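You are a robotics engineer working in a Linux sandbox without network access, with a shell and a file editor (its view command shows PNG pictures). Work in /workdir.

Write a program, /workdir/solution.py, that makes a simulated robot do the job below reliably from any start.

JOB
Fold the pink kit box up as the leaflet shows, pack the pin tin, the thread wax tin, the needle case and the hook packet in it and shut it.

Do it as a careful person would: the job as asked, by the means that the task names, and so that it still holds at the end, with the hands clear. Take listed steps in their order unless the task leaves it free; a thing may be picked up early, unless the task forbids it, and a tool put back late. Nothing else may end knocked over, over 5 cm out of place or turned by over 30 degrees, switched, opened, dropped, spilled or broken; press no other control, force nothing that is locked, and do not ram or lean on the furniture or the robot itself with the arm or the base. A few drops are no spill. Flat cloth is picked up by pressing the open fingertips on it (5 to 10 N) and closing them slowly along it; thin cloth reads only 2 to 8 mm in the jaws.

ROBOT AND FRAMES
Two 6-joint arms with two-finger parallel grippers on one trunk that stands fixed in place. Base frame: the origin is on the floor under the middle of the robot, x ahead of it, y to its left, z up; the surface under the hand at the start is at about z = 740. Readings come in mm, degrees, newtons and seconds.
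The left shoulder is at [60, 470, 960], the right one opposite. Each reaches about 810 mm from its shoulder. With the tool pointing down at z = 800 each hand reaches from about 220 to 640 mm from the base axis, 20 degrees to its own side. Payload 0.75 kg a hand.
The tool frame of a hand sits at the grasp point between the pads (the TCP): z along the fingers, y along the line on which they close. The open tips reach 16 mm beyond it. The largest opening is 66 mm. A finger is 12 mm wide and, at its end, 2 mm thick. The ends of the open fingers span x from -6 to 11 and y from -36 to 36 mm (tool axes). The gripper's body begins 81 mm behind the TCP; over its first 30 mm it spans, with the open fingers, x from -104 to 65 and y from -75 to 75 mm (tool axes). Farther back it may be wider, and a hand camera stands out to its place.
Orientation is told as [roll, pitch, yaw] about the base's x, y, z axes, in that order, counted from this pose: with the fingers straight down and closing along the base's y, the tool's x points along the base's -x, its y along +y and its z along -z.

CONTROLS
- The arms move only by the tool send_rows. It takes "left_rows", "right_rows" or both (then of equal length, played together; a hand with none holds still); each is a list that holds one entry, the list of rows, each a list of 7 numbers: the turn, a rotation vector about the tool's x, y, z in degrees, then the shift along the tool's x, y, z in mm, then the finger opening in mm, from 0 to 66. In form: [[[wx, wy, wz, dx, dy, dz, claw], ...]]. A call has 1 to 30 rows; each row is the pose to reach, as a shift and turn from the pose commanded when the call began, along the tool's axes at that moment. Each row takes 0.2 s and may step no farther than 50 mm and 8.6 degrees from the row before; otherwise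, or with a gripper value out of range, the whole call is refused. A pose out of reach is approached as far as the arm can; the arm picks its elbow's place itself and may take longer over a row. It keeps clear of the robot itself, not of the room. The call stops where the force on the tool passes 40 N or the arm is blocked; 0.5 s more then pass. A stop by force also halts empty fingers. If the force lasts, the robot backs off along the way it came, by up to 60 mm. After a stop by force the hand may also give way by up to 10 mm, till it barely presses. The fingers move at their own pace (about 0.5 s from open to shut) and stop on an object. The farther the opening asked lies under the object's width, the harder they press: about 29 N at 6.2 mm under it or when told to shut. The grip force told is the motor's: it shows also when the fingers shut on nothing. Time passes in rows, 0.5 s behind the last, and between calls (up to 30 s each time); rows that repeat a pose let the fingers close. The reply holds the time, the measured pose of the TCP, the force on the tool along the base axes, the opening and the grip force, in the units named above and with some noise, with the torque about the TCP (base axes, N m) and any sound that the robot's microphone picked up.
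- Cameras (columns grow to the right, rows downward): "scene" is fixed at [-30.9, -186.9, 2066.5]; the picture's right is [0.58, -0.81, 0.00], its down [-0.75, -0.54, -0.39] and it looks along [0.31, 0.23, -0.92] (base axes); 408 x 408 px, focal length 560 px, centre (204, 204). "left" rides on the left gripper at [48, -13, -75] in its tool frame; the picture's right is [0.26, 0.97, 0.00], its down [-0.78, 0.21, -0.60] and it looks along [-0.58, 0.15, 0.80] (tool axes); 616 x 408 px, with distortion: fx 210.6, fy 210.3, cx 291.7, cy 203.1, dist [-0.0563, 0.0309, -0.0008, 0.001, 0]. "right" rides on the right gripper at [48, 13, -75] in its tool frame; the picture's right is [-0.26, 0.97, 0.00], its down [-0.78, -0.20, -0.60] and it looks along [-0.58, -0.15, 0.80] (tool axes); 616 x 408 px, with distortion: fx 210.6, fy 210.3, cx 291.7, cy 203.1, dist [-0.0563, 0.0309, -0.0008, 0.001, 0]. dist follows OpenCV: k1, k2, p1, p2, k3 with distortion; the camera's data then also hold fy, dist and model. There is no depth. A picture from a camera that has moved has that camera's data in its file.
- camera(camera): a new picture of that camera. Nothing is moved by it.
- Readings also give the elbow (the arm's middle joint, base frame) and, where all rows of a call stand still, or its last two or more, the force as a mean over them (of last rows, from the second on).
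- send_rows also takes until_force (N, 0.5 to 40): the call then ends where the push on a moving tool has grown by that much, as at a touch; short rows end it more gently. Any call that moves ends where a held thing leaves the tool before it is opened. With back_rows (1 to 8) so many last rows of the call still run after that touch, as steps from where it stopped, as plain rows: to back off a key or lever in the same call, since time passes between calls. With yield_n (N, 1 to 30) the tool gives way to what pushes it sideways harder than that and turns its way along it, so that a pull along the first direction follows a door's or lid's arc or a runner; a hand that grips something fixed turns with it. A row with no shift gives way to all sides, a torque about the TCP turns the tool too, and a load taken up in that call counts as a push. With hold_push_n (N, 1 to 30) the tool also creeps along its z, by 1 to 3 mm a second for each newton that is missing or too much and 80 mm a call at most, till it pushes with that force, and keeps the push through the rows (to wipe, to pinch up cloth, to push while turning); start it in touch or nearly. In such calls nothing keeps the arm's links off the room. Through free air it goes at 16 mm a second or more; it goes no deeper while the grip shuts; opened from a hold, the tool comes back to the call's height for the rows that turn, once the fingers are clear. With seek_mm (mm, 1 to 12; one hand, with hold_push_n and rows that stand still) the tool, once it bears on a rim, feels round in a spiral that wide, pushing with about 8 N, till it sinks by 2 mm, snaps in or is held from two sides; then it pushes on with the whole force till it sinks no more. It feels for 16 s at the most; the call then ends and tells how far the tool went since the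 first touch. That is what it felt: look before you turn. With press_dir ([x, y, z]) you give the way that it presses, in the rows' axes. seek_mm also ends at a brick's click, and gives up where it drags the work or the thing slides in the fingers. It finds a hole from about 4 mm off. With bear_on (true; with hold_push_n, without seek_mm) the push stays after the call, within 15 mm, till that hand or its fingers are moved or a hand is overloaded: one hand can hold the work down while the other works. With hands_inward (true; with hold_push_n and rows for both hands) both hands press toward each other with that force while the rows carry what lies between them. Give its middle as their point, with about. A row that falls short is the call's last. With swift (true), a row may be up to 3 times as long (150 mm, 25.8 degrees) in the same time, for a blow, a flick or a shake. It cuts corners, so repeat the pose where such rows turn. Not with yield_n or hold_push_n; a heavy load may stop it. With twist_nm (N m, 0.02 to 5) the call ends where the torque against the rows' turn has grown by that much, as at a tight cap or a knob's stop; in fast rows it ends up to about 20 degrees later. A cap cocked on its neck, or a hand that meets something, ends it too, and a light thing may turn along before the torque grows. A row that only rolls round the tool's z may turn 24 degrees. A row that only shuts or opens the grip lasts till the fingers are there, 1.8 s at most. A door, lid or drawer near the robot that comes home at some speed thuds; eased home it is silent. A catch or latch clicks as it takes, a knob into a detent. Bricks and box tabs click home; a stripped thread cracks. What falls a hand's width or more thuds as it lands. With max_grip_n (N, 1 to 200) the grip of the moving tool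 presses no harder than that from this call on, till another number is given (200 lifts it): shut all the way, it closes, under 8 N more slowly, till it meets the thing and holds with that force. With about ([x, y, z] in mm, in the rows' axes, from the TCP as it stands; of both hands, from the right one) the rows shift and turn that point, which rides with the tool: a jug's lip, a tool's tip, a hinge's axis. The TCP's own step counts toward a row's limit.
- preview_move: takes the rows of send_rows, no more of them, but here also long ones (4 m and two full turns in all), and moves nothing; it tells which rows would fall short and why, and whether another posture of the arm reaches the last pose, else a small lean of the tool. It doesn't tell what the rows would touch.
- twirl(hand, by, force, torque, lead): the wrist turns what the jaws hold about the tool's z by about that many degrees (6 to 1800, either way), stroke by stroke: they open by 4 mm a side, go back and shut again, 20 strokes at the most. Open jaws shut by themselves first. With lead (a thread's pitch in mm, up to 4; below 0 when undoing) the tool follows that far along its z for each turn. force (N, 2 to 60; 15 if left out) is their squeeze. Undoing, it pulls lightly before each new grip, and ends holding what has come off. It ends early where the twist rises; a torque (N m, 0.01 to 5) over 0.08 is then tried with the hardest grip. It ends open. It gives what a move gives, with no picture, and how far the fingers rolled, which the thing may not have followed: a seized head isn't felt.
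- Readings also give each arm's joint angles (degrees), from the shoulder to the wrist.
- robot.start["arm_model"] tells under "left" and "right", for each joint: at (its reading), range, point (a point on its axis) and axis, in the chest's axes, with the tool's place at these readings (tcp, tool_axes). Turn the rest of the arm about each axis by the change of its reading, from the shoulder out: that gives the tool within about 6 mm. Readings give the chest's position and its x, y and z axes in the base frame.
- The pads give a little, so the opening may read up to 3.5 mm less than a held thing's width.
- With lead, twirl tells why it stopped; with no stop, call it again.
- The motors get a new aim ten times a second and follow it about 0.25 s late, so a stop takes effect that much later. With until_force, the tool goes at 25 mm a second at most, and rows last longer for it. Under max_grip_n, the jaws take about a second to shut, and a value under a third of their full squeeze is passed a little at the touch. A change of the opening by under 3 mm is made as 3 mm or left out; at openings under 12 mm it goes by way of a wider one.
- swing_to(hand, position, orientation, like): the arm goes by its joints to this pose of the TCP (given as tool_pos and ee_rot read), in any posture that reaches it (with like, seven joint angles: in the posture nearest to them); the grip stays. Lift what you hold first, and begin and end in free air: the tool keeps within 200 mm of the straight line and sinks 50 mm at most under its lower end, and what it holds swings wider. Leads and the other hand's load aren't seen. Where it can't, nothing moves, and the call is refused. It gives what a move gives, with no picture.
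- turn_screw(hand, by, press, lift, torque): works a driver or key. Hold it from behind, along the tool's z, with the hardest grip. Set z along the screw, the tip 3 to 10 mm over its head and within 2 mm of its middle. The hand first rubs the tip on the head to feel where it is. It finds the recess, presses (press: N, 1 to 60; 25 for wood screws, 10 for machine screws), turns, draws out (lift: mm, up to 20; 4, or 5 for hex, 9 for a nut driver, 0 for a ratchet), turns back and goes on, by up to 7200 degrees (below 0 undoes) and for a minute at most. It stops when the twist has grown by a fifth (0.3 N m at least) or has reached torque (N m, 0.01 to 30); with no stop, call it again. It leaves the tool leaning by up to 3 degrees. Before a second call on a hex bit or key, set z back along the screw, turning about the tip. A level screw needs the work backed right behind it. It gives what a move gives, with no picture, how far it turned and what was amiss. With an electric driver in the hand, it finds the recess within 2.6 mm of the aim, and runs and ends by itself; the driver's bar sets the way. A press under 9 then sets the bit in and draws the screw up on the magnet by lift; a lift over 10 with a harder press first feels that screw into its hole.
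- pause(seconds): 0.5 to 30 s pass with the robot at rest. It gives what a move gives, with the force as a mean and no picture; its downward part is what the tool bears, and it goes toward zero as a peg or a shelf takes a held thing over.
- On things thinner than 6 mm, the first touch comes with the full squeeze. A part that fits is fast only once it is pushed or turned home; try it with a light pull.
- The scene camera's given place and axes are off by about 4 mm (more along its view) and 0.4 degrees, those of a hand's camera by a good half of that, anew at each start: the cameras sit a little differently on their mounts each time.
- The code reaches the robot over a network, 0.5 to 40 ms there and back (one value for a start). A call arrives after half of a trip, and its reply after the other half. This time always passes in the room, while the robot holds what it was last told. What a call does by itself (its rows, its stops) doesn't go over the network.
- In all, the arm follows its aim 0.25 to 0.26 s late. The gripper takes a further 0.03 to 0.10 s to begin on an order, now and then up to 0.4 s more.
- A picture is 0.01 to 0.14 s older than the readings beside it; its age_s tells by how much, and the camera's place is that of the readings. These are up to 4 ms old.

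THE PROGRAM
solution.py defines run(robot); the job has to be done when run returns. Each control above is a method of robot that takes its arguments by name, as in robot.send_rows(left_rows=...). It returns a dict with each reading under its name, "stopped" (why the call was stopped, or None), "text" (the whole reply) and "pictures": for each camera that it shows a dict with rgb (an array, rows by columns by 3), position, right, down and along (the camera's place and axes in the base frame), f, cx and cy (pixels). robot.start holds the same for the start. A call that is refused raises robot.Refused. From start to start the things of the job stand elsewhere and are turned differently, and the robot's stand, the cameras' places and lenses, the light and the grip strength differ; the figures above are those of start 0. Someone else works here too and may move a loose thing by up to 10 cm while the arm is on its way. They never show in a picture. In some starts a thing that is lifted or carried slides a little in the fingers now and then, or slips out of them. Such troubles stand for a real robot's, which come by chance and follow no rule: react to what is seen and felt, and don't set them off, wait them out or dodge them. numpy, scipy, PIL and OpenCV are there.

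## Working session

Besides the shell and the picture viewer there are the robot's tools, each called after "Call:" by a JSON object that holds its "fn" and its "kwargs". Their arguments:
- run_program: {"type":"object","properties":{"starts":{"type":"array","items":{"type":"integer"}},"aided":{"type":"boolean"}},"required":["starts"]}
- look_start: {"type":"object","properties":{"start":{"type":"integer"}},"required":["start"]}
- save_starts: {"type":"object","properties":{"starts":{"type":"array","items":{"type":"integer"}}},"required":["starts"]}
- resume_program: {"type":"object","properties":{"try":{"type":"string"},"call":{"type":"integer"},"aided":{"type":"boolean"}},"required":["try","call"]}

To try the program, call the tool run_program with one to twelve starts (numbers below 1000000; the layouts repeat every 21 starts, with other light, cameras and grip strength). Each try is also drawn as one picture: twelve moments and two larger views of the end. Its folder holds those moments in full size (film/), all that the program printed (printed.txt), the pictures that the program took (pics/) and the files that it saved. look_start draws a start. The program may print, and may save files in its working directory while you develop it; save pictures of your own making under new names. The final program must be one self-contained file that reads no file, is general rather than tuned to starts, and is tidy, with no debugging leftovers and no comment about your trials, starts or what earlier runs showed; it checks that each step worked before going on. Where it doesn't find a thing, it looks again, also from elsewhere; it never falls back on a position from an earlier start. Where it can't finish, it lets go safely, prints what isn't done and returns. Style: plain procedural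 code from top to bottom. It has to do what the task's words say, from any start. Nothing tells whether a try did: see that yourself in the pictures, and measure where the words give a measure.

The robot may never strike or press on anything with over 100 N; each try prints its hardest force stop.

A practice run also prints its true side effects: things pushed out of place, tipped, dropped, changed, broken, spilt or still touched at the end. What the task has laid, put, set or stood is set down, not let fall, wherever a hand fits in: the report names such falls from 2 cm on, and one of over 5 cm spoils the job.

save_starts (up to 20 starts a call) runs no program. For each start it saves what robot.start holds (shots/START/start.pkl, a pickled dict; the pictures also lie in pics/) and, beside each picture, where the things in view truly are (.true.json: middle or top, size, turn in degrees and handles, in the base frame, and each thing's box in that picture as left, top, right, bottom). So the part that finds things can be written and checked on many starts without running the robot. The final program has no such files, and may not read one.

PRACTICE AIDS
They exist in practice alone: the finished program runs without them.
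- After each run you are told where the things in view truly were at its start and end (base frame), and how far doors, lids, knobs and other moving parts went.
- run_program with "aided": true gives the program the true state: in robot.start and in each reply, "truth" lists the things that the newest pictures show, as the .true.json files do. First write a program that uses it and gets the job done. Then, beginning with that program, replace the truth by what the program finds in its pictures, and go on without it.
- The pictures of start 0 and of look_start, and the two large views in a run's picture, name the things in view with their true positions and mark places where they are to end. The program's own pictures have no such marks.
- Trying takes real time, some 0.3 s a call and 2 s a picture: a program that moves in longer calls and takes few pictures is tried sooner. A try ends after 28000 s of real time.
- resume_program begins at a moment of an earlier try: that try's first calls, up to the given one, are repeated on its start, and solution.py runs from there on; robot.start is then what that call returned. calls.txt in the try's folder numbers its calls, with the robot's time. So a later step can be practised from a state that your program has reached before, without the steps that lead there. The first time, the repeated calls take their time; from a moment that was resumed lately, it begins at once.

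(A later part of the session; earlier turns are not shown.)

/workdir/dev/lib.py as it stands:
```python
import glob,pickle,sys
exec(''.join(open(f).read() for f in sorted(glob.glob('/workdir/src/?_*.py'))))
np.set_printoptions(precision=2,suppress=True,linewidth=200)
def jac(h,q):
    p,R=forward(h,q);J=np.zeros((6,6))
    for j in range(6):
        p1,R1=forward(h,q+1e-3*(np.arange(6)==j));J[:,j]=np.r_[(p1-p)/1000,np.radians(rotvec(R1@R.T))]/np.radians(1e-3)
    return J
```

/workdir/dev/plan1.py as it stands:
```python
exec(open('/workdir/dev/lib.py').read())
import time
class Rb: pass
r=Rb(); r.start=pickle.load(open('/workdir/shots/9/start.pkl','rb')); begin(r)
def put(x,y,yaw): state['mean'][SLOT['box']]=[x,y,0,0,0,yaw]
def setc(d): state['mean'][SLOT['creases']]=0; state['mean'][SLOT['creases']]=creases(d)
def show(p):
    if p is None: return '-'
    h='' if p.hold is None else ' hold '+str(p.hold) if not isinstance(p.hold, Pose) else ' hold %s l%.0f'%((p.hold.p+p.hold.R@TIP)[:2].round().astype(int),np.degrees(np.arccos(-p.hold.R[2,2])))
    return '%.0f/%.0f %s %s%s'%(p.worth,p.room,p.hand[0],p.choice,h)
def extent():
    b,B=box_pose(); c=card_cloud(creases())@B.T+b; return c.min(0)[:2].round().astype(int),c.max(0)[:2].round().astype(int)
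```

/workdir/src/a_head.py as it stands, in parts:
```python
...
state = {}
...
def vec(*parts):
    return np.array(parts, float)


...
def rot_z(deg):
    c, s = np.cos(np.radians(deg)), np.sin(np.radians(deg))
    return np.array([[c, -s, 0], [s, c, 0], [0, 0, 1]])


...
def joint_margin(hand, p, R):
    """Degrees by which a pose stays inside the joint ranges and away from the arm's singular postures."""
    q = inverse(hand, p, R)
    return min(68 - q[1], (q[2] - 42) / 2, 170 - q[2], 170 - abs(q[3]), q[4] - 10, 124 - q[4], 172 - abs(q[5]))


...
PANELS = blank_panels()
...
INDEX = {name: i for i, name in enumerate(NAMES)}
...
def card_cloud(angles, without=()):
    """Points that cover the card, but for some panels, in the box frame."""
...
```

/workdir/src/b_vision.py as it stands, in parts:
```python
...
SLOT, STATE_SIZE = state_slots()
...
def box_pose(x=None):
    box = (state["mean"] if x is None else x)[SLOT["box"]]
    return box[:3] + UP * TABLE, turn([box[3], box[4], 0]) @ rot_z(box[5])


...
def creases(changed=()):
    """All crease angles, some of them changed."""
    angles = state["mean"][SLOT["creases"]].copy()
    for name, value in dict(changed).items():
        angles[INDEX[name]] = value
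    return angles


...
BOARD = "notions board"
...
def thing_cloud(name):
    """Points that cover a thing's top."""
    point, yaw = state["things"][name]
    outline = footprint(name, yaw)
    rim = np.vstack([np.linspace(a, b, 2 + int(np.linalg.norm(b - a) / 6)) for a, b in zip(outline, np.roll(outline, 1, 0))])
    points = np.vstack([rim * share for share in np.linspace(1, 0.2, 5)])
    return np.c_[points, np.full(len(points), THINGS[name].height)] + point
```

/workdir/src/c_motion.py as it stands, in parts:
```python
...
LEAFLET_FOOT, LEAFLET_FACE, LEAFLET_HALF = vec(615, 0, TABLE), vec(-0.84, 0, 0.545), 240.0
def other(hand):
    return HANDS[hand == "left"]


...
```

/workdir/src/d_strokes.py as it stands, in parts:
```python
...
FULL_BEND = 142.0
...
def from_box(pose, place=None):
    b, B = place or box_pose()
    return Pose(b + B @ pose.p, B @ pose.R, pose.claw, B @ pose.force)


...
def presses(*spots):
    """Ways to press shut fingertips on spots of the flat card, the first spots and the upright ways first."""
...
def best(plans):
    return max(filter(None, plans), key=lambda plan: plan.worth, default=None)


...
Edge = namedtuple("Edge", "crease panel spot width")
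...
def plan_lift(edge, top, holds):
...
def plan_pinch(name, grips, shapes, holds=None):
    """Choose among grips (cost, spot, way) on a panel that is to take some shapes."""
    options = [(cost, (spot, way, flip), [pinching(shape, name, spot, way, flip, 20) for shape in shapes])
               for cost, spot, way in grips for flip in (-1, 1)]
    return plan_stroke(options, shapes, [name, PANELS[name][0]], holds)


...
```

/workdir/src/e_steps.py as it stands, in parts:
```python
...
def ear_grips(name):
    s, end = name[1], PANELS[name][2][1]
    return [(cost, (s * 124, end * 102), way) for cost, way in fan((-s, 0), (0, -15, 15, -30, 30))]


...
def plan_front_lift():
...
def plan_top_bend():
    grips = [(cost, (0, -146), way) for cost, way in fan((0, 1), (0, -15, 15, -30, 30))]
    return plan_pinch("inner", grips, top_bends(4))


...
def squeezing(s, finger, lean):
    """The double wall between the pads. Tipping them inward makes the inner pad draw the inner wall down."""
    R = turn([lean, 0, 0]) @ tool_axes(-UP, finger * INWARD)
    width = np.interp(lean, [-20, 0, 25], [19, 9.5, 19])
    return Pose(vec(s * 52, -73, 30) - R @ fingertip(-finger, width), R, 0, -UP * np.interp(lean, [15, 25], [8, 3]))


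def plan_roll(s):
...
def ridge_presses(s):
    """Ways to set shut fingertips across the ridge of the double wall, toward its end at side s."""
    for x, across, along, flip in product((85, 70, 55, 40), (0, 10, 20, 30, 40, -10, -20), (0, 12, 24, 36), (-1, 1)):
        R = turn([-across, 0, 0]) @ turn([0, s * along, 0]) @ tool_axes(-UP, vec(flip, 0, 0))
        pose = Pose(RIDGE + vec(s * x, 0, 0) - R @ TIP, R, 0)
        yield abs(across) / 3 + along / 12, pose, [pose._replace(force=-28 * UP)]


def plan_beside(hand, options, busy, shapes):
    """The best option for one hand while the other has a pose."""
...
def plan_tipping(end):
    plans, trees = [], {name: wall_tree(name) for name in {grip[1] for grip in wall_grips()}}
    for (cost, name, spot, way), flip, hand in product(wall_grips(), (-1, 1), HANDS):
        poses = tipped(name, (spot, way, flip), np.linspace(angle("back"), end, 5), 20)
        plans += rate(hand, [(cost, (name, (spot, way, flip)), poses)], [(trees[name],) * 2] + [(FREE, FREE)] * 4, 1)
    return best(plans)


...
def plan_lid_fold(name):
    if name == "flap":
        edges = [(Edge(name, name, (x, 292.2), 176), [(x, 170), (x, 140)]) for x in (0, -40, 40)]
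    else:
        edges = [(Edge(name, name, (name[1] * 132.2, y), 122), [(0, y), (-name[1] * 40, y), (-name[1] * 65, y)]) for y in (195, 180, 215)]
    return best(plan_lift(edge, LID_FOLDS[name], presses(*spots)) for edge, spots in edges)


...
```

```bash
cd /workdir; cat > dev/search.py <<'EOF'
exec(open('/workdir/dev/plan1.py').read())
def say(*a): pass
TRUTH={}
def board(y=283,yaw=12):
    state["things"]={BOARD:(vec(455,y,740),yaw)}
    for n,(d,a) in {"pin tin":((68,40),0),"thread wax tin":((70,-40),0),"needle case":((-5,0),90),"hook packet":((-78,0),90)}.items():
        state["things"][n]=(vec(455,y,748)+rot_z(yaw)@vec(*d,0),yaw+a)
board()
def clear():
    b,B=box_pose(); c=card_cloud(creases())@B.T+b; low=c[c[:,2]<770]
    return round(cKDTree(thing_cloud(BOARD)[:,:2]).query(low[:,:2])[0].min()), round(c[c[:,2]<835,0].min()), round(((c-LEAFLET_FOOT)@LEAFLET_FACE)[abs(c[:,1])<240].min()), round(c[:,1].min())
S0={};S1=lambda s:{("side",s):82};S2={("side",1):82,("side",-1):82}
EARS={**S2,**{(e,s):82 for e in("front ear","back ear") for s in(-1,1)}}
LIFTED={**EARS,"front":40,"rim":25,"inner":18};BENT={**EARS,"front":40,"rim":25,"inner":40}
TRAY={**{k:90 for k in EARS},"front":90,"rim":85,"inner":95}
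def room(p): return -99 if p is None else round(p.room)
def worth(p): return -99 if p is None else round(p.worth)
EOF
cat > /tmp/t.py <<'EOF'
exec(open('/workdir/dev/search.py').read())
import sys
from multiprocessing import Pool
def f(pl):
    put(*pl); state["base"]="floor"; setc(TRAY); c0=clear()
    if c0[0]<8 or c0[1]<195 or c0[2]<5: return None
    state["base"]="back"; a=plan_tipping(103)
    if room(a)<3: return None
    setc({**TRAY,"back":43}); p=plan_lid_fold("flap")
    return f"{pl} {c0} tip {show(a)[:40]} flap {show(p)[:8]} {show(p).split('hold')[-1]}"
L=list(product((320,345,370),(-15,15,40,60),(-125,-135,-145,-160)))+list(product((330,350),(-90,-105,-120),(-25,-35,-45)))
with Pool(2) as P:
    for r in P.imap(f,L):
        if r: print(r,flush=True)
EOF
time python3 /tmp/t.py
```

```text
(320, -15, -125) (84, 206, 11, -254) tip 2/9 r ('front', ((-45, -88), array([-0.5 flap 10/13 r   [ 40 140] l35
(320, -15, -135) (78, 201, 30, -275) tip 16/23 r ('front', ((-45, -88), array([-0 flap 10/13 r   [  0 140] l35
(320, -15, -145) (81, 200, 47, -298) tip 18/23 r ('front', ((-45, -88), array([-0 flap 6/9 r (E  [  0 140] l35
(320, -15, -160) (99, 205, 79, -315) tip 20/25 r ('front', ((0, -88), array([-0.2 flap 6/10 r (  [  0 140] l35
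(320, 15, -135) (49, 201, 30, -245) tip 14/21 r ('front', ((-45, -88), array([-0 flap 12/14 r   [  0 140] l25
(320, 15, -145) (51, 200, 47, -268) tip 16/23 r ('front', ((-45, -88), array([-0 flap 14/17 r   [ 40 140] l35
(320, 15, -160) (70, 205, 79, -285) tip 13/19 r ('front', ((0, -88), array([-0.2 flap 12/14 r   [  0 170] l35
(320, 40, -135) (27, 201, 30, -220) tip 11/18 r ('front', ((-45, -88), array([-0 flap 14/17 r   [  0 140] l25
(320, 40, -145) (26, 200, 47, -243) tip 14/21 r ('front', ((-45, -88), array([-0 flap 20/23 r   [  0 140] l25
(320, 40, -160) (45, 205, 79, -260) tip 0/7 r ('front', ((-45, -88), array([-0.5 flap 18/21 r   [  0 140] l25
(320, 60, -135) (13, 201, 30, -200) tip 8/15 r ('front', ((-45, -88), array([-0. flap 13/15 r   [ 40 140] l25
(345, -15, -135) (76, 226, 9, -275) tip 12/19 r ('front', ((-45, -88), array([-0 flap 7/10 r (  [  0 140] l35
(345, -15, -145) (85, 225, 26, -298) tip 21/25 r ('front', ((45, -88), array([0., flap 5/8 r (E  [  0 140] l35
(345, -15, -160) (104, 230, 58, -315) tip 20/24 r ('front', ((45, -88), array([0., flap 5/9 r (E  [  0 140] l35
(345, 15, -135) (47, 226, 9, -245) tip 9/9 r (('side', 1), ((112, -25), array([ flap 8/13 r (  [  0 140] l35
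(345, 15, -145) (56, 225, 26, -268) tip 20/25 r ('front', ((0, -88), array([-0.2 flap 10/14 r   [-40 140] l35
(345, 15, -160) (75, 230, 58, -285) tip 10/17 r ('front', ((-45, -88), array([-0 flap 10/13 r   [  0 140] l35
(345, 40, -135) (22, 226, 9, -220) tip 8/15 r ('front', ((0, -88), array([-0.5  flap 11/14 r   [ 40 170] l35
(345, 40, -145) (31, 225, 26, -243) tip 10/17 r ('front', ((-45, -88), array([-0 flap 14/18 r   [ 40 140] l35
(345, 40, -160) (51, 230, 58, -260) tip 8/13 r ('front', ((45, -88), array([-0.2 flap 16/18 r   [  0 140] l25
(345, 60, -145) (12, 225, 26, -223) tip 8/15 r ('front', ((0, -88), array([-0.5  flap 20/23 r   [  0 140] l25
(345, 60, -160) (31, 230, 58, -240) tip 5/5 r (('side', 1), ((112, -25), array([ flap 17/19 r   [  0 140] l25
(370, -15, -145) (90, 250, 5, -298) tip 20/25 r ('front', ((45, -88), array([-0. flap -6/-3 r   [  0 140] l35
(370, -15, -160) (110, 255, 37, -315) tip 20/25 r ('front', ((45, -88), array([-0. flap -3/-0 r   [  0 140] l35
(370, 15, -145) (61, 250, 5, -268) tip 20/25 r ('front', ((45, -88), array([-0. flap 5/8 r (E  [  0 140] l35
(370, 15, -160) (80, 255, 37, -285) tip 19/24 r ('front', ((45, -88), array([-0. flap 9/12 r (  [  0 140] l35
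(370, 40, -145) (36, 250, 5, -243) tip 20/25 r ('front', ((45, -88), array([-0. flap 12/16 r   [  0 140] l35
(370, 40, -160) (56, 255, 37, -260) tip 12/12 r (('side', 1), ((112, -25), array flap 9/12 r (  [  0 140] l25
(370, 60, -145) (17, 250, 5, -223) tip 13/19 r ('front', ((45, -88), array([-0. flap 14/16 r   [  0 170] l35
(370, 60, -160) (36, 255, 37, -240) tip 12/12 r (('side', 1), ((112, -25), array flap 15/18 r   [  0 140] l25
(330, -90, -45) (24, 211, 22, -209) tip 3/3 l (('side', -1), ((-112, -25), array flap 12/14 l   [-40 170] l35
(330, -105, -35) (19, 210, 39, -219) tip 5/5 l (('side', -1), ((-112, -25), array flap 20/23 l   [  0 140] l25
(330, -120, -35) (34, 210, 39, -234) tip 5/5 l (('side', -1), ((-112, -25), array flap 16/19 l   [  0 140] l25
(350, -90, -35) (8, 230, 22, -204) tip 10/10 l (('side', -1), ((-112, -25), arr flap 16/18 l   [  0 140] l25
(350, -90, -45) (28, 231, 5, -209) tip 8/15 l ('front', ((0, -88), array([0.5 , flap 8/10 l (  [-40 140] l15
(350, -105, -35) (23, 230, 22, -219) tip 10/10 l (('side', -1), ((-112, -25), arr flap 15/18 l   [-40 140] l25
(350, -105, -45) (42, 231, 5, -224) tip 6/13 l ('front', ((0, -88), array([0.5 , flap 5/10 l (  [-40 140] l25
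(350, -120, -45) (57, 231, 5, -239) tip -4/3 l ('front', ((0, -88), array([0.5 , flap -1/4 l (  [-40 140] l15
real	0m28.570s
user	0m55.566s
sys	0m0.144s
```

```bash
cd /workdir; cat >> dev/search.py <<'EOF'
def roll_room():
    return best(plan_roll(s) for s in (-1,1))
def stages(n):
    """n: near side sign"""
    ears=[("front ear",-n),("front ear",n),("back ear",n),("back ear",-n)]
    def side(s):
        name="side",s
        return best([plan_lift(Edge(name, name, (s * 144.4, y), 136.6), FULL_BEND, presses((0, y), (-s * 40, y), (-s * 70, y))) for y in (0, -40, 40)])
    def ear(name):
        far = [(0, 150), (0, 230), (0, 275)] if name[0] == "front ear" else [(0, 230), (0, 275), (0, -150), (0, -90)]
        return plan_pinch(name, ear_grips(name), [creases({PANELS[name][0]:88,name:b}) for b in np.linspace(0,142,4)], presses(*far))
    def allears():
        out=[]
        for e in ears:
            out.append(ear(e)); state['mean'][SLOT['creases'][INDEX[e]]]=82
        return out
    def front():
        a=plan_front_lift(); setc(LIFTED); return [a,plan_top_bend()]
    def ridge():
        s=-n; out=[]
        for hand in ["right" if n<0 else "right"]:
            out.append(best(plan_beside(other(hand), ridge_presses(-s), from_box(squeezing(s,f,0)), [creases()]) if joint_margin(hand,*from_box(squeezing(s,f,0))[:2])>0 and joint_margin(hand,*from_box(squeezing(s,f,-24))[:2])>0 else None for f in (-1,1)))
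        return out
    return {"near":({},lambda:[side(n)]),"far":(S1(n),lambda:[side(-n)]),"ears":(S2,allears),"front":(EARS,front),"roll":(BENT,lambda:[plan_roll(-1),plan_roll(1)]),"ridge":(TRAY,ridge)}
def ev(a):
    n,st,pl=a; put(*pl); state["base"]="floor"; c,f=stages(n)[st]; setc(c); c0=clear()
    return f"{n} {st} {pl} clear{c0} "+" ".join("-" if p is None else f"{worth(p)}/{room(p)}{p.hand[0]}" for p in f())
def many(L):
    from multiprocessing import Pool
    with Pool(2) as P:
        for r in P.imap(ev,L): print(r,flush=True)
def around(n,st,pl,d=12,a=4): return [(n,st,tuple(np.array(pl)+e)) for e in [(0,0,0),(d,0,0),(-d,0,0),(0,d,0),(0,-d,0),(0,0,a),(0,0,-a)]]
np.set_printoptions(legacy="1.25")
EOF
cat > /tmp/t.py <<'EOF'
exec(open('/workdir/dev/search.py').read())
many([(-1,s,p) for s,p in [("near",(440,-115,0)),("near",(440,-130,0)),("far",(365,-160,-12)),("ears",(360,-195,2)),("front",(385,-115,0)),("front",(385,-130,0)),("roll",(385,-115,0)),("roll",(385,-130,0)),("ridge",(388,-110,-20)),("ridge",(388,-125,-20))]]+
[(1,s,p) for s,p in [("near",(440,-60,175)),("far",(385,-130,168)),("ears",(350,-15,184)),("front",(400,-10,165)),("front",(400,-25,165)),("roll",(400,-10,180)),("roll",(400,-10,165)),("ridge",(400,-30,160))]])
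EOF
time python3 /tmp/t.py
```

```text
-1 near (440, -115, 0) clear(5, 296, 26, -289) 11/16r
-1 near (440, -130, 0) clear(20, 296, 26, -304) 6/11r
-1 far (365, -160, -12) clear(39, 240, 63, -346) 12/17r
-1 ears (360, -195, 2) clear(83, 220, 109, -371) 24/25r 19/20r 16/17r 23/24r
-1 front (385, -115, 0) clear(3, 253, 83, -289) 19/22r 25/25r
-1 front (385, -130, 0) clear(18, 253, 83, -304) 18/25r 25/25r
-1 roll (385, -115, 0) clear(3, 253, 83, -226) - 6/9r
-1 roll (385, -130, 0) clear(18, 253, 83, -241) - 10/14r
-1 ridge (388, -110, -20) clear(4, 273, 22, -210) 10/20l
-1 ridge (388, -125, -20) clear(18, 273, 22, -225) 10/23l
1 near (440, -60, 175) clear(63, 289, 20, -357) 21/25l
1 far (385, -130, 168) clear(126, 209, 58, -431) 10/16r
1 ears (350, -15, 184) clear(23, 230, 99, -312) 13/13l 15/15l 15/17r 16/18r
1 front (400, -10, 165) clear(3, 214, 70, -311) 20/23l 14/20l
1 front (400, -25, 165) clear(17, 214, 70, -326) 20/23l 7/13l
1 roll (400, -10, 180) clear(84, 268, 70, -302) - 11/15l
1 roll (400, -10, 165) clear(66, 214, 88, -311) - -2/-1l
1 ridge (400, -30, 160) clear(111, 198, 85, -330) -
real	0m5.829s
user	0m11.090s
sys	0m0.114s
```

```bash
cd /workdir; python3 - <<'EOF'
s=open('dev/search.py').read()
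s=s.replace('''        s=-n; out=[]
        for hand in ["right" if n<0 else "right"]:''','''        s=1; out=[]
        for hand in ["right" if n<0 else "left"]:''').replace('lambda:[plan_roll(-1),plan_roll(1)]','lambda:[plan_roll(1)]')
s+='''
def ev2(a):
    n,st,pl=a; put(*pl); state["base"]="floor"; c,f=stages(n)[st]; setc(c); c0=clear()
    if c0[1]<190 or c0[2]<3: return -99,c0
    return min(worth(p) for p in f()),c0
def grid(n,st,xs,ys,yaws):
    from multiprocessing import Pool
    L=[(n,st,p) for p in product(xs,ys,yaws)]
    with Pool(2) as P: R=dict(zip([l[2] for l in L],P.map(ev2,L)))
    print(n,st,"cols: yaw",yaws,"x",list(xs))
    for y in ys: print("%5d"%y," | ".join(" ".join("%3d"%max(-9,R[x,y,a][0]) for x in xs) for a in yaws)," board",[R[xs[len(xs)//2],y,a][1][0] for a in yaws],flush=True)
'''
open('dev/search.py','w').write(s)
EOF
cat > /tmp/t.py <<'EOF'
exec(open('/workdir/dev/search.py').read())
grid(-1,"near",(415,430,445,460),(-105,-120,-135,-150),(-8,0,8,16))
grid(-1,"far",(335,350,365,380),(-130,-145,-160,-175,-190),(-20,-12,-4,4))
grid(-1,"ears",(335,350,365,380),(-165,-180,-195,-210),(-6,2,10))
grid(-1,"front",(355,370,385,400),(-115,-130,-145,-160),(-8,0,8))
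grid(-1,"roll",(355,370,385,400),(-115,-130,-145,-160),(-8,0,8))
grid(-1,"ridge",(355,370,385,400),(-115,-130,-145,-160),(-24,-16,-8,0))
EOF
time python3 /tmp/t.py
```

```text
-1 near cols: yaw (-8, 0, 8, 16) x [415, 430, 445, 460]
 -105  18  17  15  -9 |  16  12  13   9 |  12  16  12  -9 |  12  21  17  -9  board [1, 1, 3, 1]
 -120  15  11   8  -9 |  11  12   8   4 |  11  12  13  -9 |  11  16  12  -9  board [12, 11, 17, 15]
 -135   7   2  -3  -9 |  11   7   3   0 |  10  12   8  -9 |  11  12  13  -9  board [27, 26, 32, 30]
 -150   0  -4  -4  -9 |   5   2   2   1 |  10   9   6  -9 |  11  12  11  -9  board [42, 40, 47, 45]
-1 far cols: yaw (-20, -12, -4, 4) x [335, 350, 365, 380]
 -130  18  17  16  14 |  17  14  15  10 |  13  13  11   9 |  -9   9   8   4  board [18, 9, 16, 18]
 -145  21  17  19  17 |  14  14  15  12 |  13  13  11   7 |  -9  10   8   3  board [33, 24, 31, 33]
 -160  22  18  16  11 |  17  14  12  10 |  14  11  10   8 |  -9  13  10   6  board [47, 39, 46, 48]
 -175  22  22  16  13 |  18  14  13  10 |  14  14  12   5 |  -9  10   7   5  board [62, 54, 61, 62]
 -190  20  17  14  10 |  17  17  13   9 |  17  14  14   9 |  -9  12  10   5  board [76, 69, 76, 77]
-1 ears cols: yaw (-6, 2, 10) x [335, 350, 365, 380]
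 -165   5  14  12   4 |  11  14  11   4 |  -9  -9  12   5  board [50, 53, 49]
 -180   5  14  15  11 |  11  14  17  11 |  -9  -9  14  12  board [65, 68, 64]
 -195   5  14  15  17 |  11  14  17  17 |  -9  -9  14  18  board [79, 83, 79]
 -210   4  14  14  20 |  11  14  17  22 |  -9  -9  14  18  board [94, 98, 94]
-1 front cols: yaw (-8, 0, 8) x [355, 370, 385, 400]
 -115  21  20  20  19 |  20  20  19  19 |  19  19  20  19  board [1, 3, 4]
 -130  21  19  18  16 |  20  19  18  18 |  19  19  19  18  board [10, 18, 19]
 -145  18  17  15  12 |  19  18  17  14 |  19  18  18  16  board [25, 33, 34]
 -160  16  13  10   7 |  17  15  13  12 |  19  18  17  14  board [40, 48, 49]
-1 roll cols: yaw (-8, 0, 8) x [355, 370, 385, 400]
 -115  17  22  16   9 |  11  13   6  -4 |   9   3  -6  -9  board [1, 3, 4]
 -130  17  21  19  13 |  11  16  10   2 |   7   7   1  -9  board [10, 18, 19]
 -145  17  19  19  14 |  10  14  12   6 |   7   9   5  -4  board [25, 33, 34]
 -160  13  19  18  15 |   9  12  15   9 |   3   4   8   0  board [40, 48, 49]
-1 ridge cols: yaw (-24, -16, -8, 0) x [355, 370, 385, 400]
 -115   1   4  12  -9 |   1   3  10  13 |   1   3   6   8 |   2   5   7   5  board [14, 2, 1, 3]
 -130   2   4  10  -9 |   1   2   6   8 |   1   2   5   6 |  -1   1   2   2  board [29, 16, 10, 18]
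 -145   2   4   8  -9 |   0   2   5   6 |  -1   1   2   2 |  -6  -6  -6  -7  board [44, 31, 25, 33]
 -160   2   3   4  -9 |  -3   0   1   3 |  -9  -8  -7  -6 |  -9  -9  -9  -9  board [58, 46, 40, 48]
real	1m22.027s
user	2m41.015s
sys	0m0.207s
```

```bash
cd /workdir; cat > /tmp/t2.py <<'EOF'
exec(open('/workdir/dev/search.py').read())
grid(1,"near",(415,430,445,460),(-30,-45,-60,-75,-90),(168,176,184))
grid(1,"far",(355,370,385,400),(-100,-115,-130,-145),(160,168,176,184))
grid(1,"ears",(335,350,365,380),(0,-15,-30,-45),(176,184,192))
grid(1,"front",(370,385,400,415),(-5,-20,-35),(157,165,173,181))
grid(1,"roll",(370,385,400,415),(25,10,-5,-20,-35),(173,181,189))
grid(1,"ridge",(370,385,400,415),(25,10,-5,-20,-35),(157,165,173,181))
EOF
time python3 /tmp/t2.py
```

```text
1 near cols: yaw (168, 176, 184) x [415, 430, 445, 460]
  -30  21  21  21  -9 |  19  21  21  20 |  17  21  21  19  board [31, 35, 43]
  -45  21  22  22  -9 |  19  21  20  20 |  16  21  19  18  board [46, 50, 57]
  -60  21  22  22  -9 |  20  21  21  20 |  16  21  19  18  board [61, 64, 72]
  -75  22  22  21  -9 |  20  22  20  17 |  15  16  17  16  board [75, 79, 87]
  -90  22  22  22  -9 |  20  18  15  14 |  14  15  15  11  board [90, 94, 102]
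1 far cols: yaw (160, 168, 176, 184) x [355, 370, 385, 400]
 -100  -9  -9  -9  15 |  -9  14  12  10 |  12   9   6  -1 |   7   4  -5  -9  board [88, 96, 103, 110]
 -115  -9  -9  -9  15 |  -9  13  13   9 |  11  12   8   3 |   9   7   1  -9  board [103, 111, 118, 125]
 -130  -9  -9  -9  12 |  -9  13  10  10 |  11  10   8   4 |   8   6   3  -2  board [118, 126, 133, 140]
 -145  -9  -9  -9  12 |  -9  15  10   8 |  12   8   7  -1 |  10   6   2   2  board [133, 141, 148, 155]
1 ears cols: yaw (176, 184, 192) x [335, 350, 365, 380]
    0  -9  12   5  -3 |   9  10   3  -5 |  -3   1  -8  -9  board [8, 9, 4]
  -15  -9   4  -4  -9 |   9  13   7  -1 |  -3   9   2  -7  board [23, 24, 19]
  -30  -9  -6  -9  -9 |   9   5  -3  -9 |  -3  11   8   1  board [38, 39, 34]
  -45  -9  -9  -9  -9 |   4  -5  -9  -9 |  -3   7  -1  -9  board [52, 54, 48]
1 front cols: yaw (157, 165, 173, 181) x [370, 385, 400, 415]
   -5  -9  -9  -9  17 |  -9  18  16  13 |   9  11   8   5 |   3   2  -2  -6  board [1, 1, 4, 12]
  -20  -9  -9  -9  14 |  -9  12  10   7 |   7   4   0  -3 |  -3  -7  -9  -9  board [13, 12, 19, 27]
  -35  -9  -9  -9   8 |  -9   5   2  -1 |  -1  -5  -9  -9 |  -9  -9  -9  -9  board [28, 26, 34, 42]
1 roll cols: yaw (173, 181, 189) x [370, 385, 400, 415]
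   25  -5  -5  -4  -4 |   1   3   2   2 |  -3   4   0  -7  board [42, 50, 55]
   10   2   1   2   1 |   2   7   5   6 |  -2   6   3  -2  board [57, 65, 69]
   -5   6   5   7   7 |   2  10   9   9 |  -1   8   5   2  board [72, 80, 84]
  -20   9  10  10  11 |   4  14  14  12 |  -1  10  10   5  board [87, 95, 99]
  -35  10  13  12  14 |   5  14  17  15 |   1  11  15   9  board [102, 110, 114]
1 ridge cols: yaw (157, 165, 173, 181) x [370, 385, 400, 415]
   25  -9  -9  -9  -3 |  -9  -1  -3  -6 |  -3  -3  -8  -9 |  -5  -8  -9  -9  board [53, 66, 76, 84]
   10  -9  -9  -9  -1 |  -9   1  -1  -3 |  -1  -3  -3  -8 |  -3  -5  -8  -9  board [68, 81, 91, 99]
   -5  -9  -9  -9   2 |  -9   2   1  -1 |   1  -1  -3  -3 |  -1  -3  -5  -8  board [83, 95, 106, 114]
  -20  -9  -9  -9   4 |  -9   6   2   0 |   3   1  -1  -9 |  -1  -1  -9  -9  board [97, 110, 121, 129]
  -35  -9  -9  -9  -9 |  -9   8  -9  -9 |   6  -9  -9  -9 |  -9  -9  -9  -9  board [112, 124, 136, 144]
real	1m37.736s
user	3m5.500s
sys	0m0.318s
```

```bash
cd /workdir; sed -i 's/s=1; out=\[\]/s=SS[0]; out=[]/; s/lambda:\[plan_roll(1)\]/lambda:[plan_roll(SS[0])]/; s/^def roll_room/SS=[1]\ndef roll_room/' dev/search.py; cat > /tmp/t2.py <<'EOF'
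exec(open('/workdir/dev/search.py').read())
SS[0]=-1
grid(1,"roll",(340,355,370,385,400),(60,45,30,15),(180,188,196,204))
grid(1,"ridge",(340,355,370,385,400),(75,60,45,30,15),(180,188,196,204))
SS[0]=1
grid(-1,"ridge",(340,355,370,385,400),(-60,-75,-90,-105),(-48,-40,-32,-24))
grid(1,"roll",(370,385,400,415),(-35,-50,-65,-80),(173,181,189))
EOF
time python3 /tmp/t2.py
```

```text
1 roll cols: yaw (180, 188, 196, 204) x [340, 355, 370, 385, 400]
   60  12   4  -7  -9  -9 |  16  16   9   0  -9 |  17  24  20  15   7 |  17  20  23  24  -9  board [14, 15, 9, 1]
   45   5  -5  -9  -9  -9 |  16  11   3  -9  -9 |  17  22  17  10   1 |  18  21  24  21  -9  board [29, 30, 23, 12]
   30  -3  -9  -9  -9  -9 |  12   5  -5  -9  -9 |  17  17  12   4  -8 |  19  22  23  17  -9  board [44, 45, 38, 27]
   15  -9  -9  -9  -9  -9 |   6  -3  -9  -9  -9 |  17  13   6  -5  -9 |  20  23  18  13  -9  board [59, 60, 52, 41]
1 ridge cols: yaw (180, 188, 196, 204) x [340, 355, 370, 385, 400]
   75  -3   2   6   8  13 |  -6   1   7  12  13 |  -5   2   6  13  15 |  -5   1   7  18  -9  board [33, 34, 28, 16]
   60  -3   1   9  11  -4 |  -5   4   9  12  15 |  -5   3   6  15  19 |  -1   1   8  18  -9  board [48, 49, 42, 30]
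   45   0   4   9  -7  -9 |  -4   4   9  15  -9 |  -1   3   8  15  -9 |  -1   1   8  16  -9  board [63, 64, 57, 45]
   30   1   4  -9  -9  -9 |  -1   8  -9  -9  -9 |  -1   3   8  -9  -9 |  -1   1   8  14  -9  board [78, 79, 72, 60]
   15   3  -9  -9  -9  -9 |  -1  -9  -9  -9  -9 |  -1   3  -9  -9  -9 |  -1   1  -8  -9  -9  board [93, 94, 86, 74]
-1 ridge cols: yaw (-48, -40, -32, -24) x [340, 355, 370, 385, 400]
  -60   2  -9  -9  -9  -9 |  -1   4  -9  -9  -9 |  -1   2   8  -9  -9 |  -1   1   8  18  -9  board [9, 1, 0, 0]
  -75   2  -9  -9  -9  -9 |  -1   4  -9  -9  -9 |  -1   2   8  -9  -9 |  -5   1   7  18  -9  board [24, 8, 1, 1]
  -90   2  -9  -9  -9  -9 |  -1   4  -9  -9  -9 |  -1   2   8  -9  -9 |  -5   1   4  14  -9  board [39, 22, 5, 1]
 -105   2  -9  -9  -9  -9 |  -1   4  -9  -9  -9 |  -1   2   7  -9  -9 |  -5   1   4  12  -9  board [53, 37, 19, 2]
1 roll cols: yaw (173, 181, 189) x [370, 385, 400, 415]
  -35  10  13  12  14 |   5  14  17  15 |   1  11  15   9  board [102, 110, 114]
  -50  10  16  15  15 |   5  14  16  12 |   2  11  11   7  board [117, 125, 129]
  -65  10  18  14  10 |   5  15  11   6 |   2  10   6  -1  board [132, 140, 143]
  -80  10  12   7   2 |   5   8   3  -4 |   2   2  -4  -9  board [147, 155, 158]
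real	0m17.710s
user	0m33.824s
sys	0m0.351s
```

```bash
cd /workdir; cat > /tmp/t2.py <<'EOF'
exec(open('/workdir/dev/search.py').read())
for st in ("front","roll","ridge"): grid(-1,st,(370,380,390,400),(-105,-120,-135),(-28,-22,-16))
SS[0]=-1
for st in ("roll","ridge"): grid(1,st,(370,380,390,400),(60,45,30),(196,202,208))
EOF
time python3 /tmp/t2.py
```

```text
-1 front cols: yaw (-28, -22, -16) x [370, 380, 390, 400]
 -105  13  13  -9  -9 |  16  16  16  16 |  19  19  19  19  board [14, 2, 0]
 -120  13  14  -9  -9 |  16  16  16  16 |  19  19  18  16  board [28, 17, 8]
 -135  12  14  -9  -9 |  15  15  14  14 |  18  17  15  13  board [43, 31, 22]
-1 roll cols: yaw (-28, -22, -16) x [370, 380, 390, 400]
 -105  17  19  -9  -9 |  22  22  22  22 |  22  22  22  18  board [14, 2, 0]
 -120  15  17  -9  -9 |  22  21  21  21 |  22  21  21  20  board [28, 17, 8]
 -135  16  17  -9  -9 |  21  20  19  19 |  21  20  19  19  board [43, 31, 22]
-1 ridge cols: yaw (-28, -22, -16) x [370, 380, 390, 400]
 -105   6  13  -9  -9 |   3  10  12  15 |   3  10  10  13  board [14, 2, 0]
 -120   6  12  -9  -9 |   3  10  10  13 |   2  10   8  12  board [28, 17, 8]
 -135   6  11  -9  -9 |   3   9   9  11 |   2   7   8   6  board [43, 31, 22]
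1 roll cols: yaw (196, 202, 208) x [370, 380, 390, 400]
   60  20  17  12   7 |  24  24  20  17 |  18  20  -9  -9  board [13, 4, 2]
   45  17  12   7   1 |  24  20  17  12 |  19  21  -9  -9  board [27, 19, 11]
   30  12   6   0  -8 |  20  17  12   7 |  20  23  -9  -9  board [42, 33, 26]
1 ridge cols: yaw (196, 202, 208) x [370, 380, 390, 400]
   60   6  13  15  19 |   8  13  19  19 |   8  13  -9  -9  board [46, 37, 29]
   45   8  13  18  -9 |   8  13  16  -7 |   8  13  -9  -9  board [61, 52, 44]
   30   8  -9  -9  -9 |   8  11  -9  -9 |   8  13  -9  -9  board [76, 67, 59]
real	0m16.996s
user	0m32.277s
sys	0m0.247s
```

```bash
cd /workdir; cut -c1-200 runs/042_start9/dbg.txt; cut -c1-200 runs/041_start9/dbg.txt | tail -14; grep -n "shut\|upright" runs/039_start9/dbg.txt | cut -c1-200
```

```text
[215] above l tip[-85. -68. 54.3] err[0. 1.4 -4.8] q[67 52 62 14 37 132] F5 w0.0 g26.4 (396,-107,2,-18) front=91 rim=59 inner=121 ssi-=91 ssi+=91
[216] on l tip[-85.4 -68.2 50.6] err[-0.4 1.3 -0.6] q[67 52 62 15 36 131] F18 w0.0 g25.0 (396,-107,2,-18,t1) front=90 rim=59 inner=120 back=-1 ssi-=91 ssi+=91
[217] press l tip[-85.4 -67.7 50.5] err[-0. 0.4 -0.] q[67 52 62 14 36 132] F25 w0.0 g25.7 (396,-107,2,-18) front=90 rim=60 inner=120 ssi-=91 ssi+=91
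CHECKPOINT pressing at call 218
[219] lean -6 r tip[52.5 -65. 19.4] err[-0.1 0.9 -1.2] q[40 38 89 -5 54 61] F15 w9.0 g31.3 (396,-108,1,-19) front=90 rim=67 inner=113 ssi-=91 ssi+=91
[220] lean -12 r tip[52.4 -64.9 18.2] err[-0.1 1.2 -1.7] q[41 41 84 -7 61 64] F16 w10.9 g32.7 (396,-108,1,-19) front=90 rim=77 inner=104 ssi-=92 ssi+=91
[221] heard: click, click
[221] lean -18 r tip[52.3 -64.9 16.3] err[-0.3 0.8 -2.6] q[43 45 78 -10 69 66] F19 w14.3 g32.9 (396,-108,1,-19) front=91 rim=80 inner=101 ssi-=92 ssi+=91
[222] lean -24 r tip[52.3 -64.8 14.2] err[-0.2 0.4 -3.6] q[44 49 71 -12 77 67] F21 w17.9 g33.0 (396,-107,1,-19) front=91 rim=80 inner=100 ssi-=92 ssi+=91
[223] press more l tip[-85.3 -66. 48.2] err[0. 0. -0.] q[67 52 62 13 36 132] F31 w0.0 g25.9 (396,-107,1,-18) front=91 rim=81 inner=100 ssi-=92 ssi+=91
[225] eased r tip[52.4 -64.1 13.9] err[-0.2 0.7 -3.7] q[44 50 71 -12 77 67] F10 w18.8 g9.5 (396,-107,2,-18) front=90 rim=82 inner=98 ssi-=92 ssi+=91
[226] upright r tip[52.3 -65.4 16.5] err[-0.3 -0.8 -4.8] q[39 36 94 -1 46 58] F15 w9.0 g7.9 (396,-108,2,-19) front=90 rim=85 inner=96 ssi-=92 ssi+=91
[227] squeezed r tip[52.1 -70. 16.6] err[-0.4 -1.1 -4.9] q[39 36 95 -1 46 58] F11 w8.4 g33.2 (396,-108,2,-19) front=90 rim=85 inner=96 ssi-=92 ssi+=91
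[230] free r tip[51.2 -70.3 16.5] err[-1.2 -1.3 -4.8] q[39 36 95 -1 46 58] F10 w30.2 g0.0 (395,-108,2,-19) front=89 rim=83 inner=96 ssi-=92 ssi+=91
CHECKPOINT front at call 231
press PLAN 12/23 l Pose(p=array([-88.3, -55.2, 66.2]), R=array([[0. , -1. , 0.2], [-0.9, -0.1, -0.5], [0.5, -0.2, -0.8]]), claw=0, force=array([0., 0., 0.]))
[211] look left 434/448 EST [386.2 -109.3 -18.9] front=90 rim=58 inner=122 ssi-=90 ssi+=91 TRUE (396,-107,2,-18) front=91 rim=59 inner=121 ssi-=91 ssi+=91
[213] look left 266/266 EST [386.4 -108.9 -18.7] front=90 rim=58 inner=121 ssi-=91 ssi+=91 TRUE (396,-107,2,-18) front=91 rim=59 inner=121 ssi-=91 ssi+=91
[213] above l tip[-87.1 -64.1 53.8] err[-0.6 1.2 -5.7] q[67 51 63 15 37 132] F4 w0.0 g25.5 (396,-107,2,-18) front=91 rim=59 inner=121 ssi-=91 ssi+=91
CHECKPOINT prepress at call 213
[214] on l tip[-86.4 -63.1 47.6] err[-1.8 2.1 -4.1] q[67 52 64 15 35 131] F14 w0.0 g25.8 (396,-107,2,-18) front=90 rim=59 inner=120 back=-1 ssi-=91 ssi+=91
[216] eased r tip[52.5 -68.8 21.6] err[-0. 1.4 0.5] q[39 35 95 -1 46 58] F2 w9.8 g4.5 (396,-108,2,-18,t1) front=90 rim=58 inner=119 back=-1 ssi-=88 ssi+=88
[217] press 12 l tip[-86.1 -63.1 47.8] err[-0. 0.6 -0.] q[67 52 64 15 35 132] F21 w0.0 g26.0 (396,-108,2,-18) front=90 rim=59 inner=119 ssi-=88 ssi+=88
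[218] press 17 l tip[-86.3 -62.5 47.4] err[-0.2 0.5 -0.4] q[67 52 64 14 35 132] F25 w0.0 g25.0 (396,-108,2,-18) front=90 rim=66 inner=114 ssi-=88 ssi+=88
[219] press 22 l tip[-87.6 -57.4 40.7] err[-1.1 4.9 -6.6] q[67 52 64 13 36 132] F29 w0.0 g25.4 (396,-107,2,-18) front=90 rim=65 inner=115 ssi-=88 ssi+=88
[220] press 28 l tip[-88.3 -56.4 40.6] err[-0.7 0.8 -0.] q[67 52 64 13 37 133] F32 w0.0 g25.9 (396,-107,2,-19) front=90 rim=63 inner=116 ssi-=88 ssi+=88
[221] squeezed r tip[51.4 -67.9 22.1] err[-1.1 2.2 1.1] q[39 35 95 -1 46 58] F6 w8.1 g31.4 (396,-106,2,-19) front=90 rim=62 inner=118 ssi-=88 ssi+=88
[225] free r tip[50.9 -68.8 76.7] err[-1.5 1.5 -4.2] q[39 29 92 -1 55 58] F7 w30.2 g0.5 (395,-118,30,-19,t8) front=83 rim=40 inner=88 back=2 ssi-=87 ssi+=87
CHECKPOINT front at call 226
1:[203] shut r tip[50.3 -59.1 30.6] err[-1.4 -2.8 -7.] q[28 35 99 34 37 0] F8 w18.2 g30.6 (396,-117,4,1,t1) front=91 rim=20 inner=137 ssi-=91 ssi+=90
2:[204] upright r tip[49.8 -67.9 21.5] err[-2.1 -3.5 -8.4] q[37 40 86 -1 51 36] F13 w8.1 g28.9 (395,-117,2,1) front=91 rim=54 inner=124 ssi-=91 ssi+=91
```

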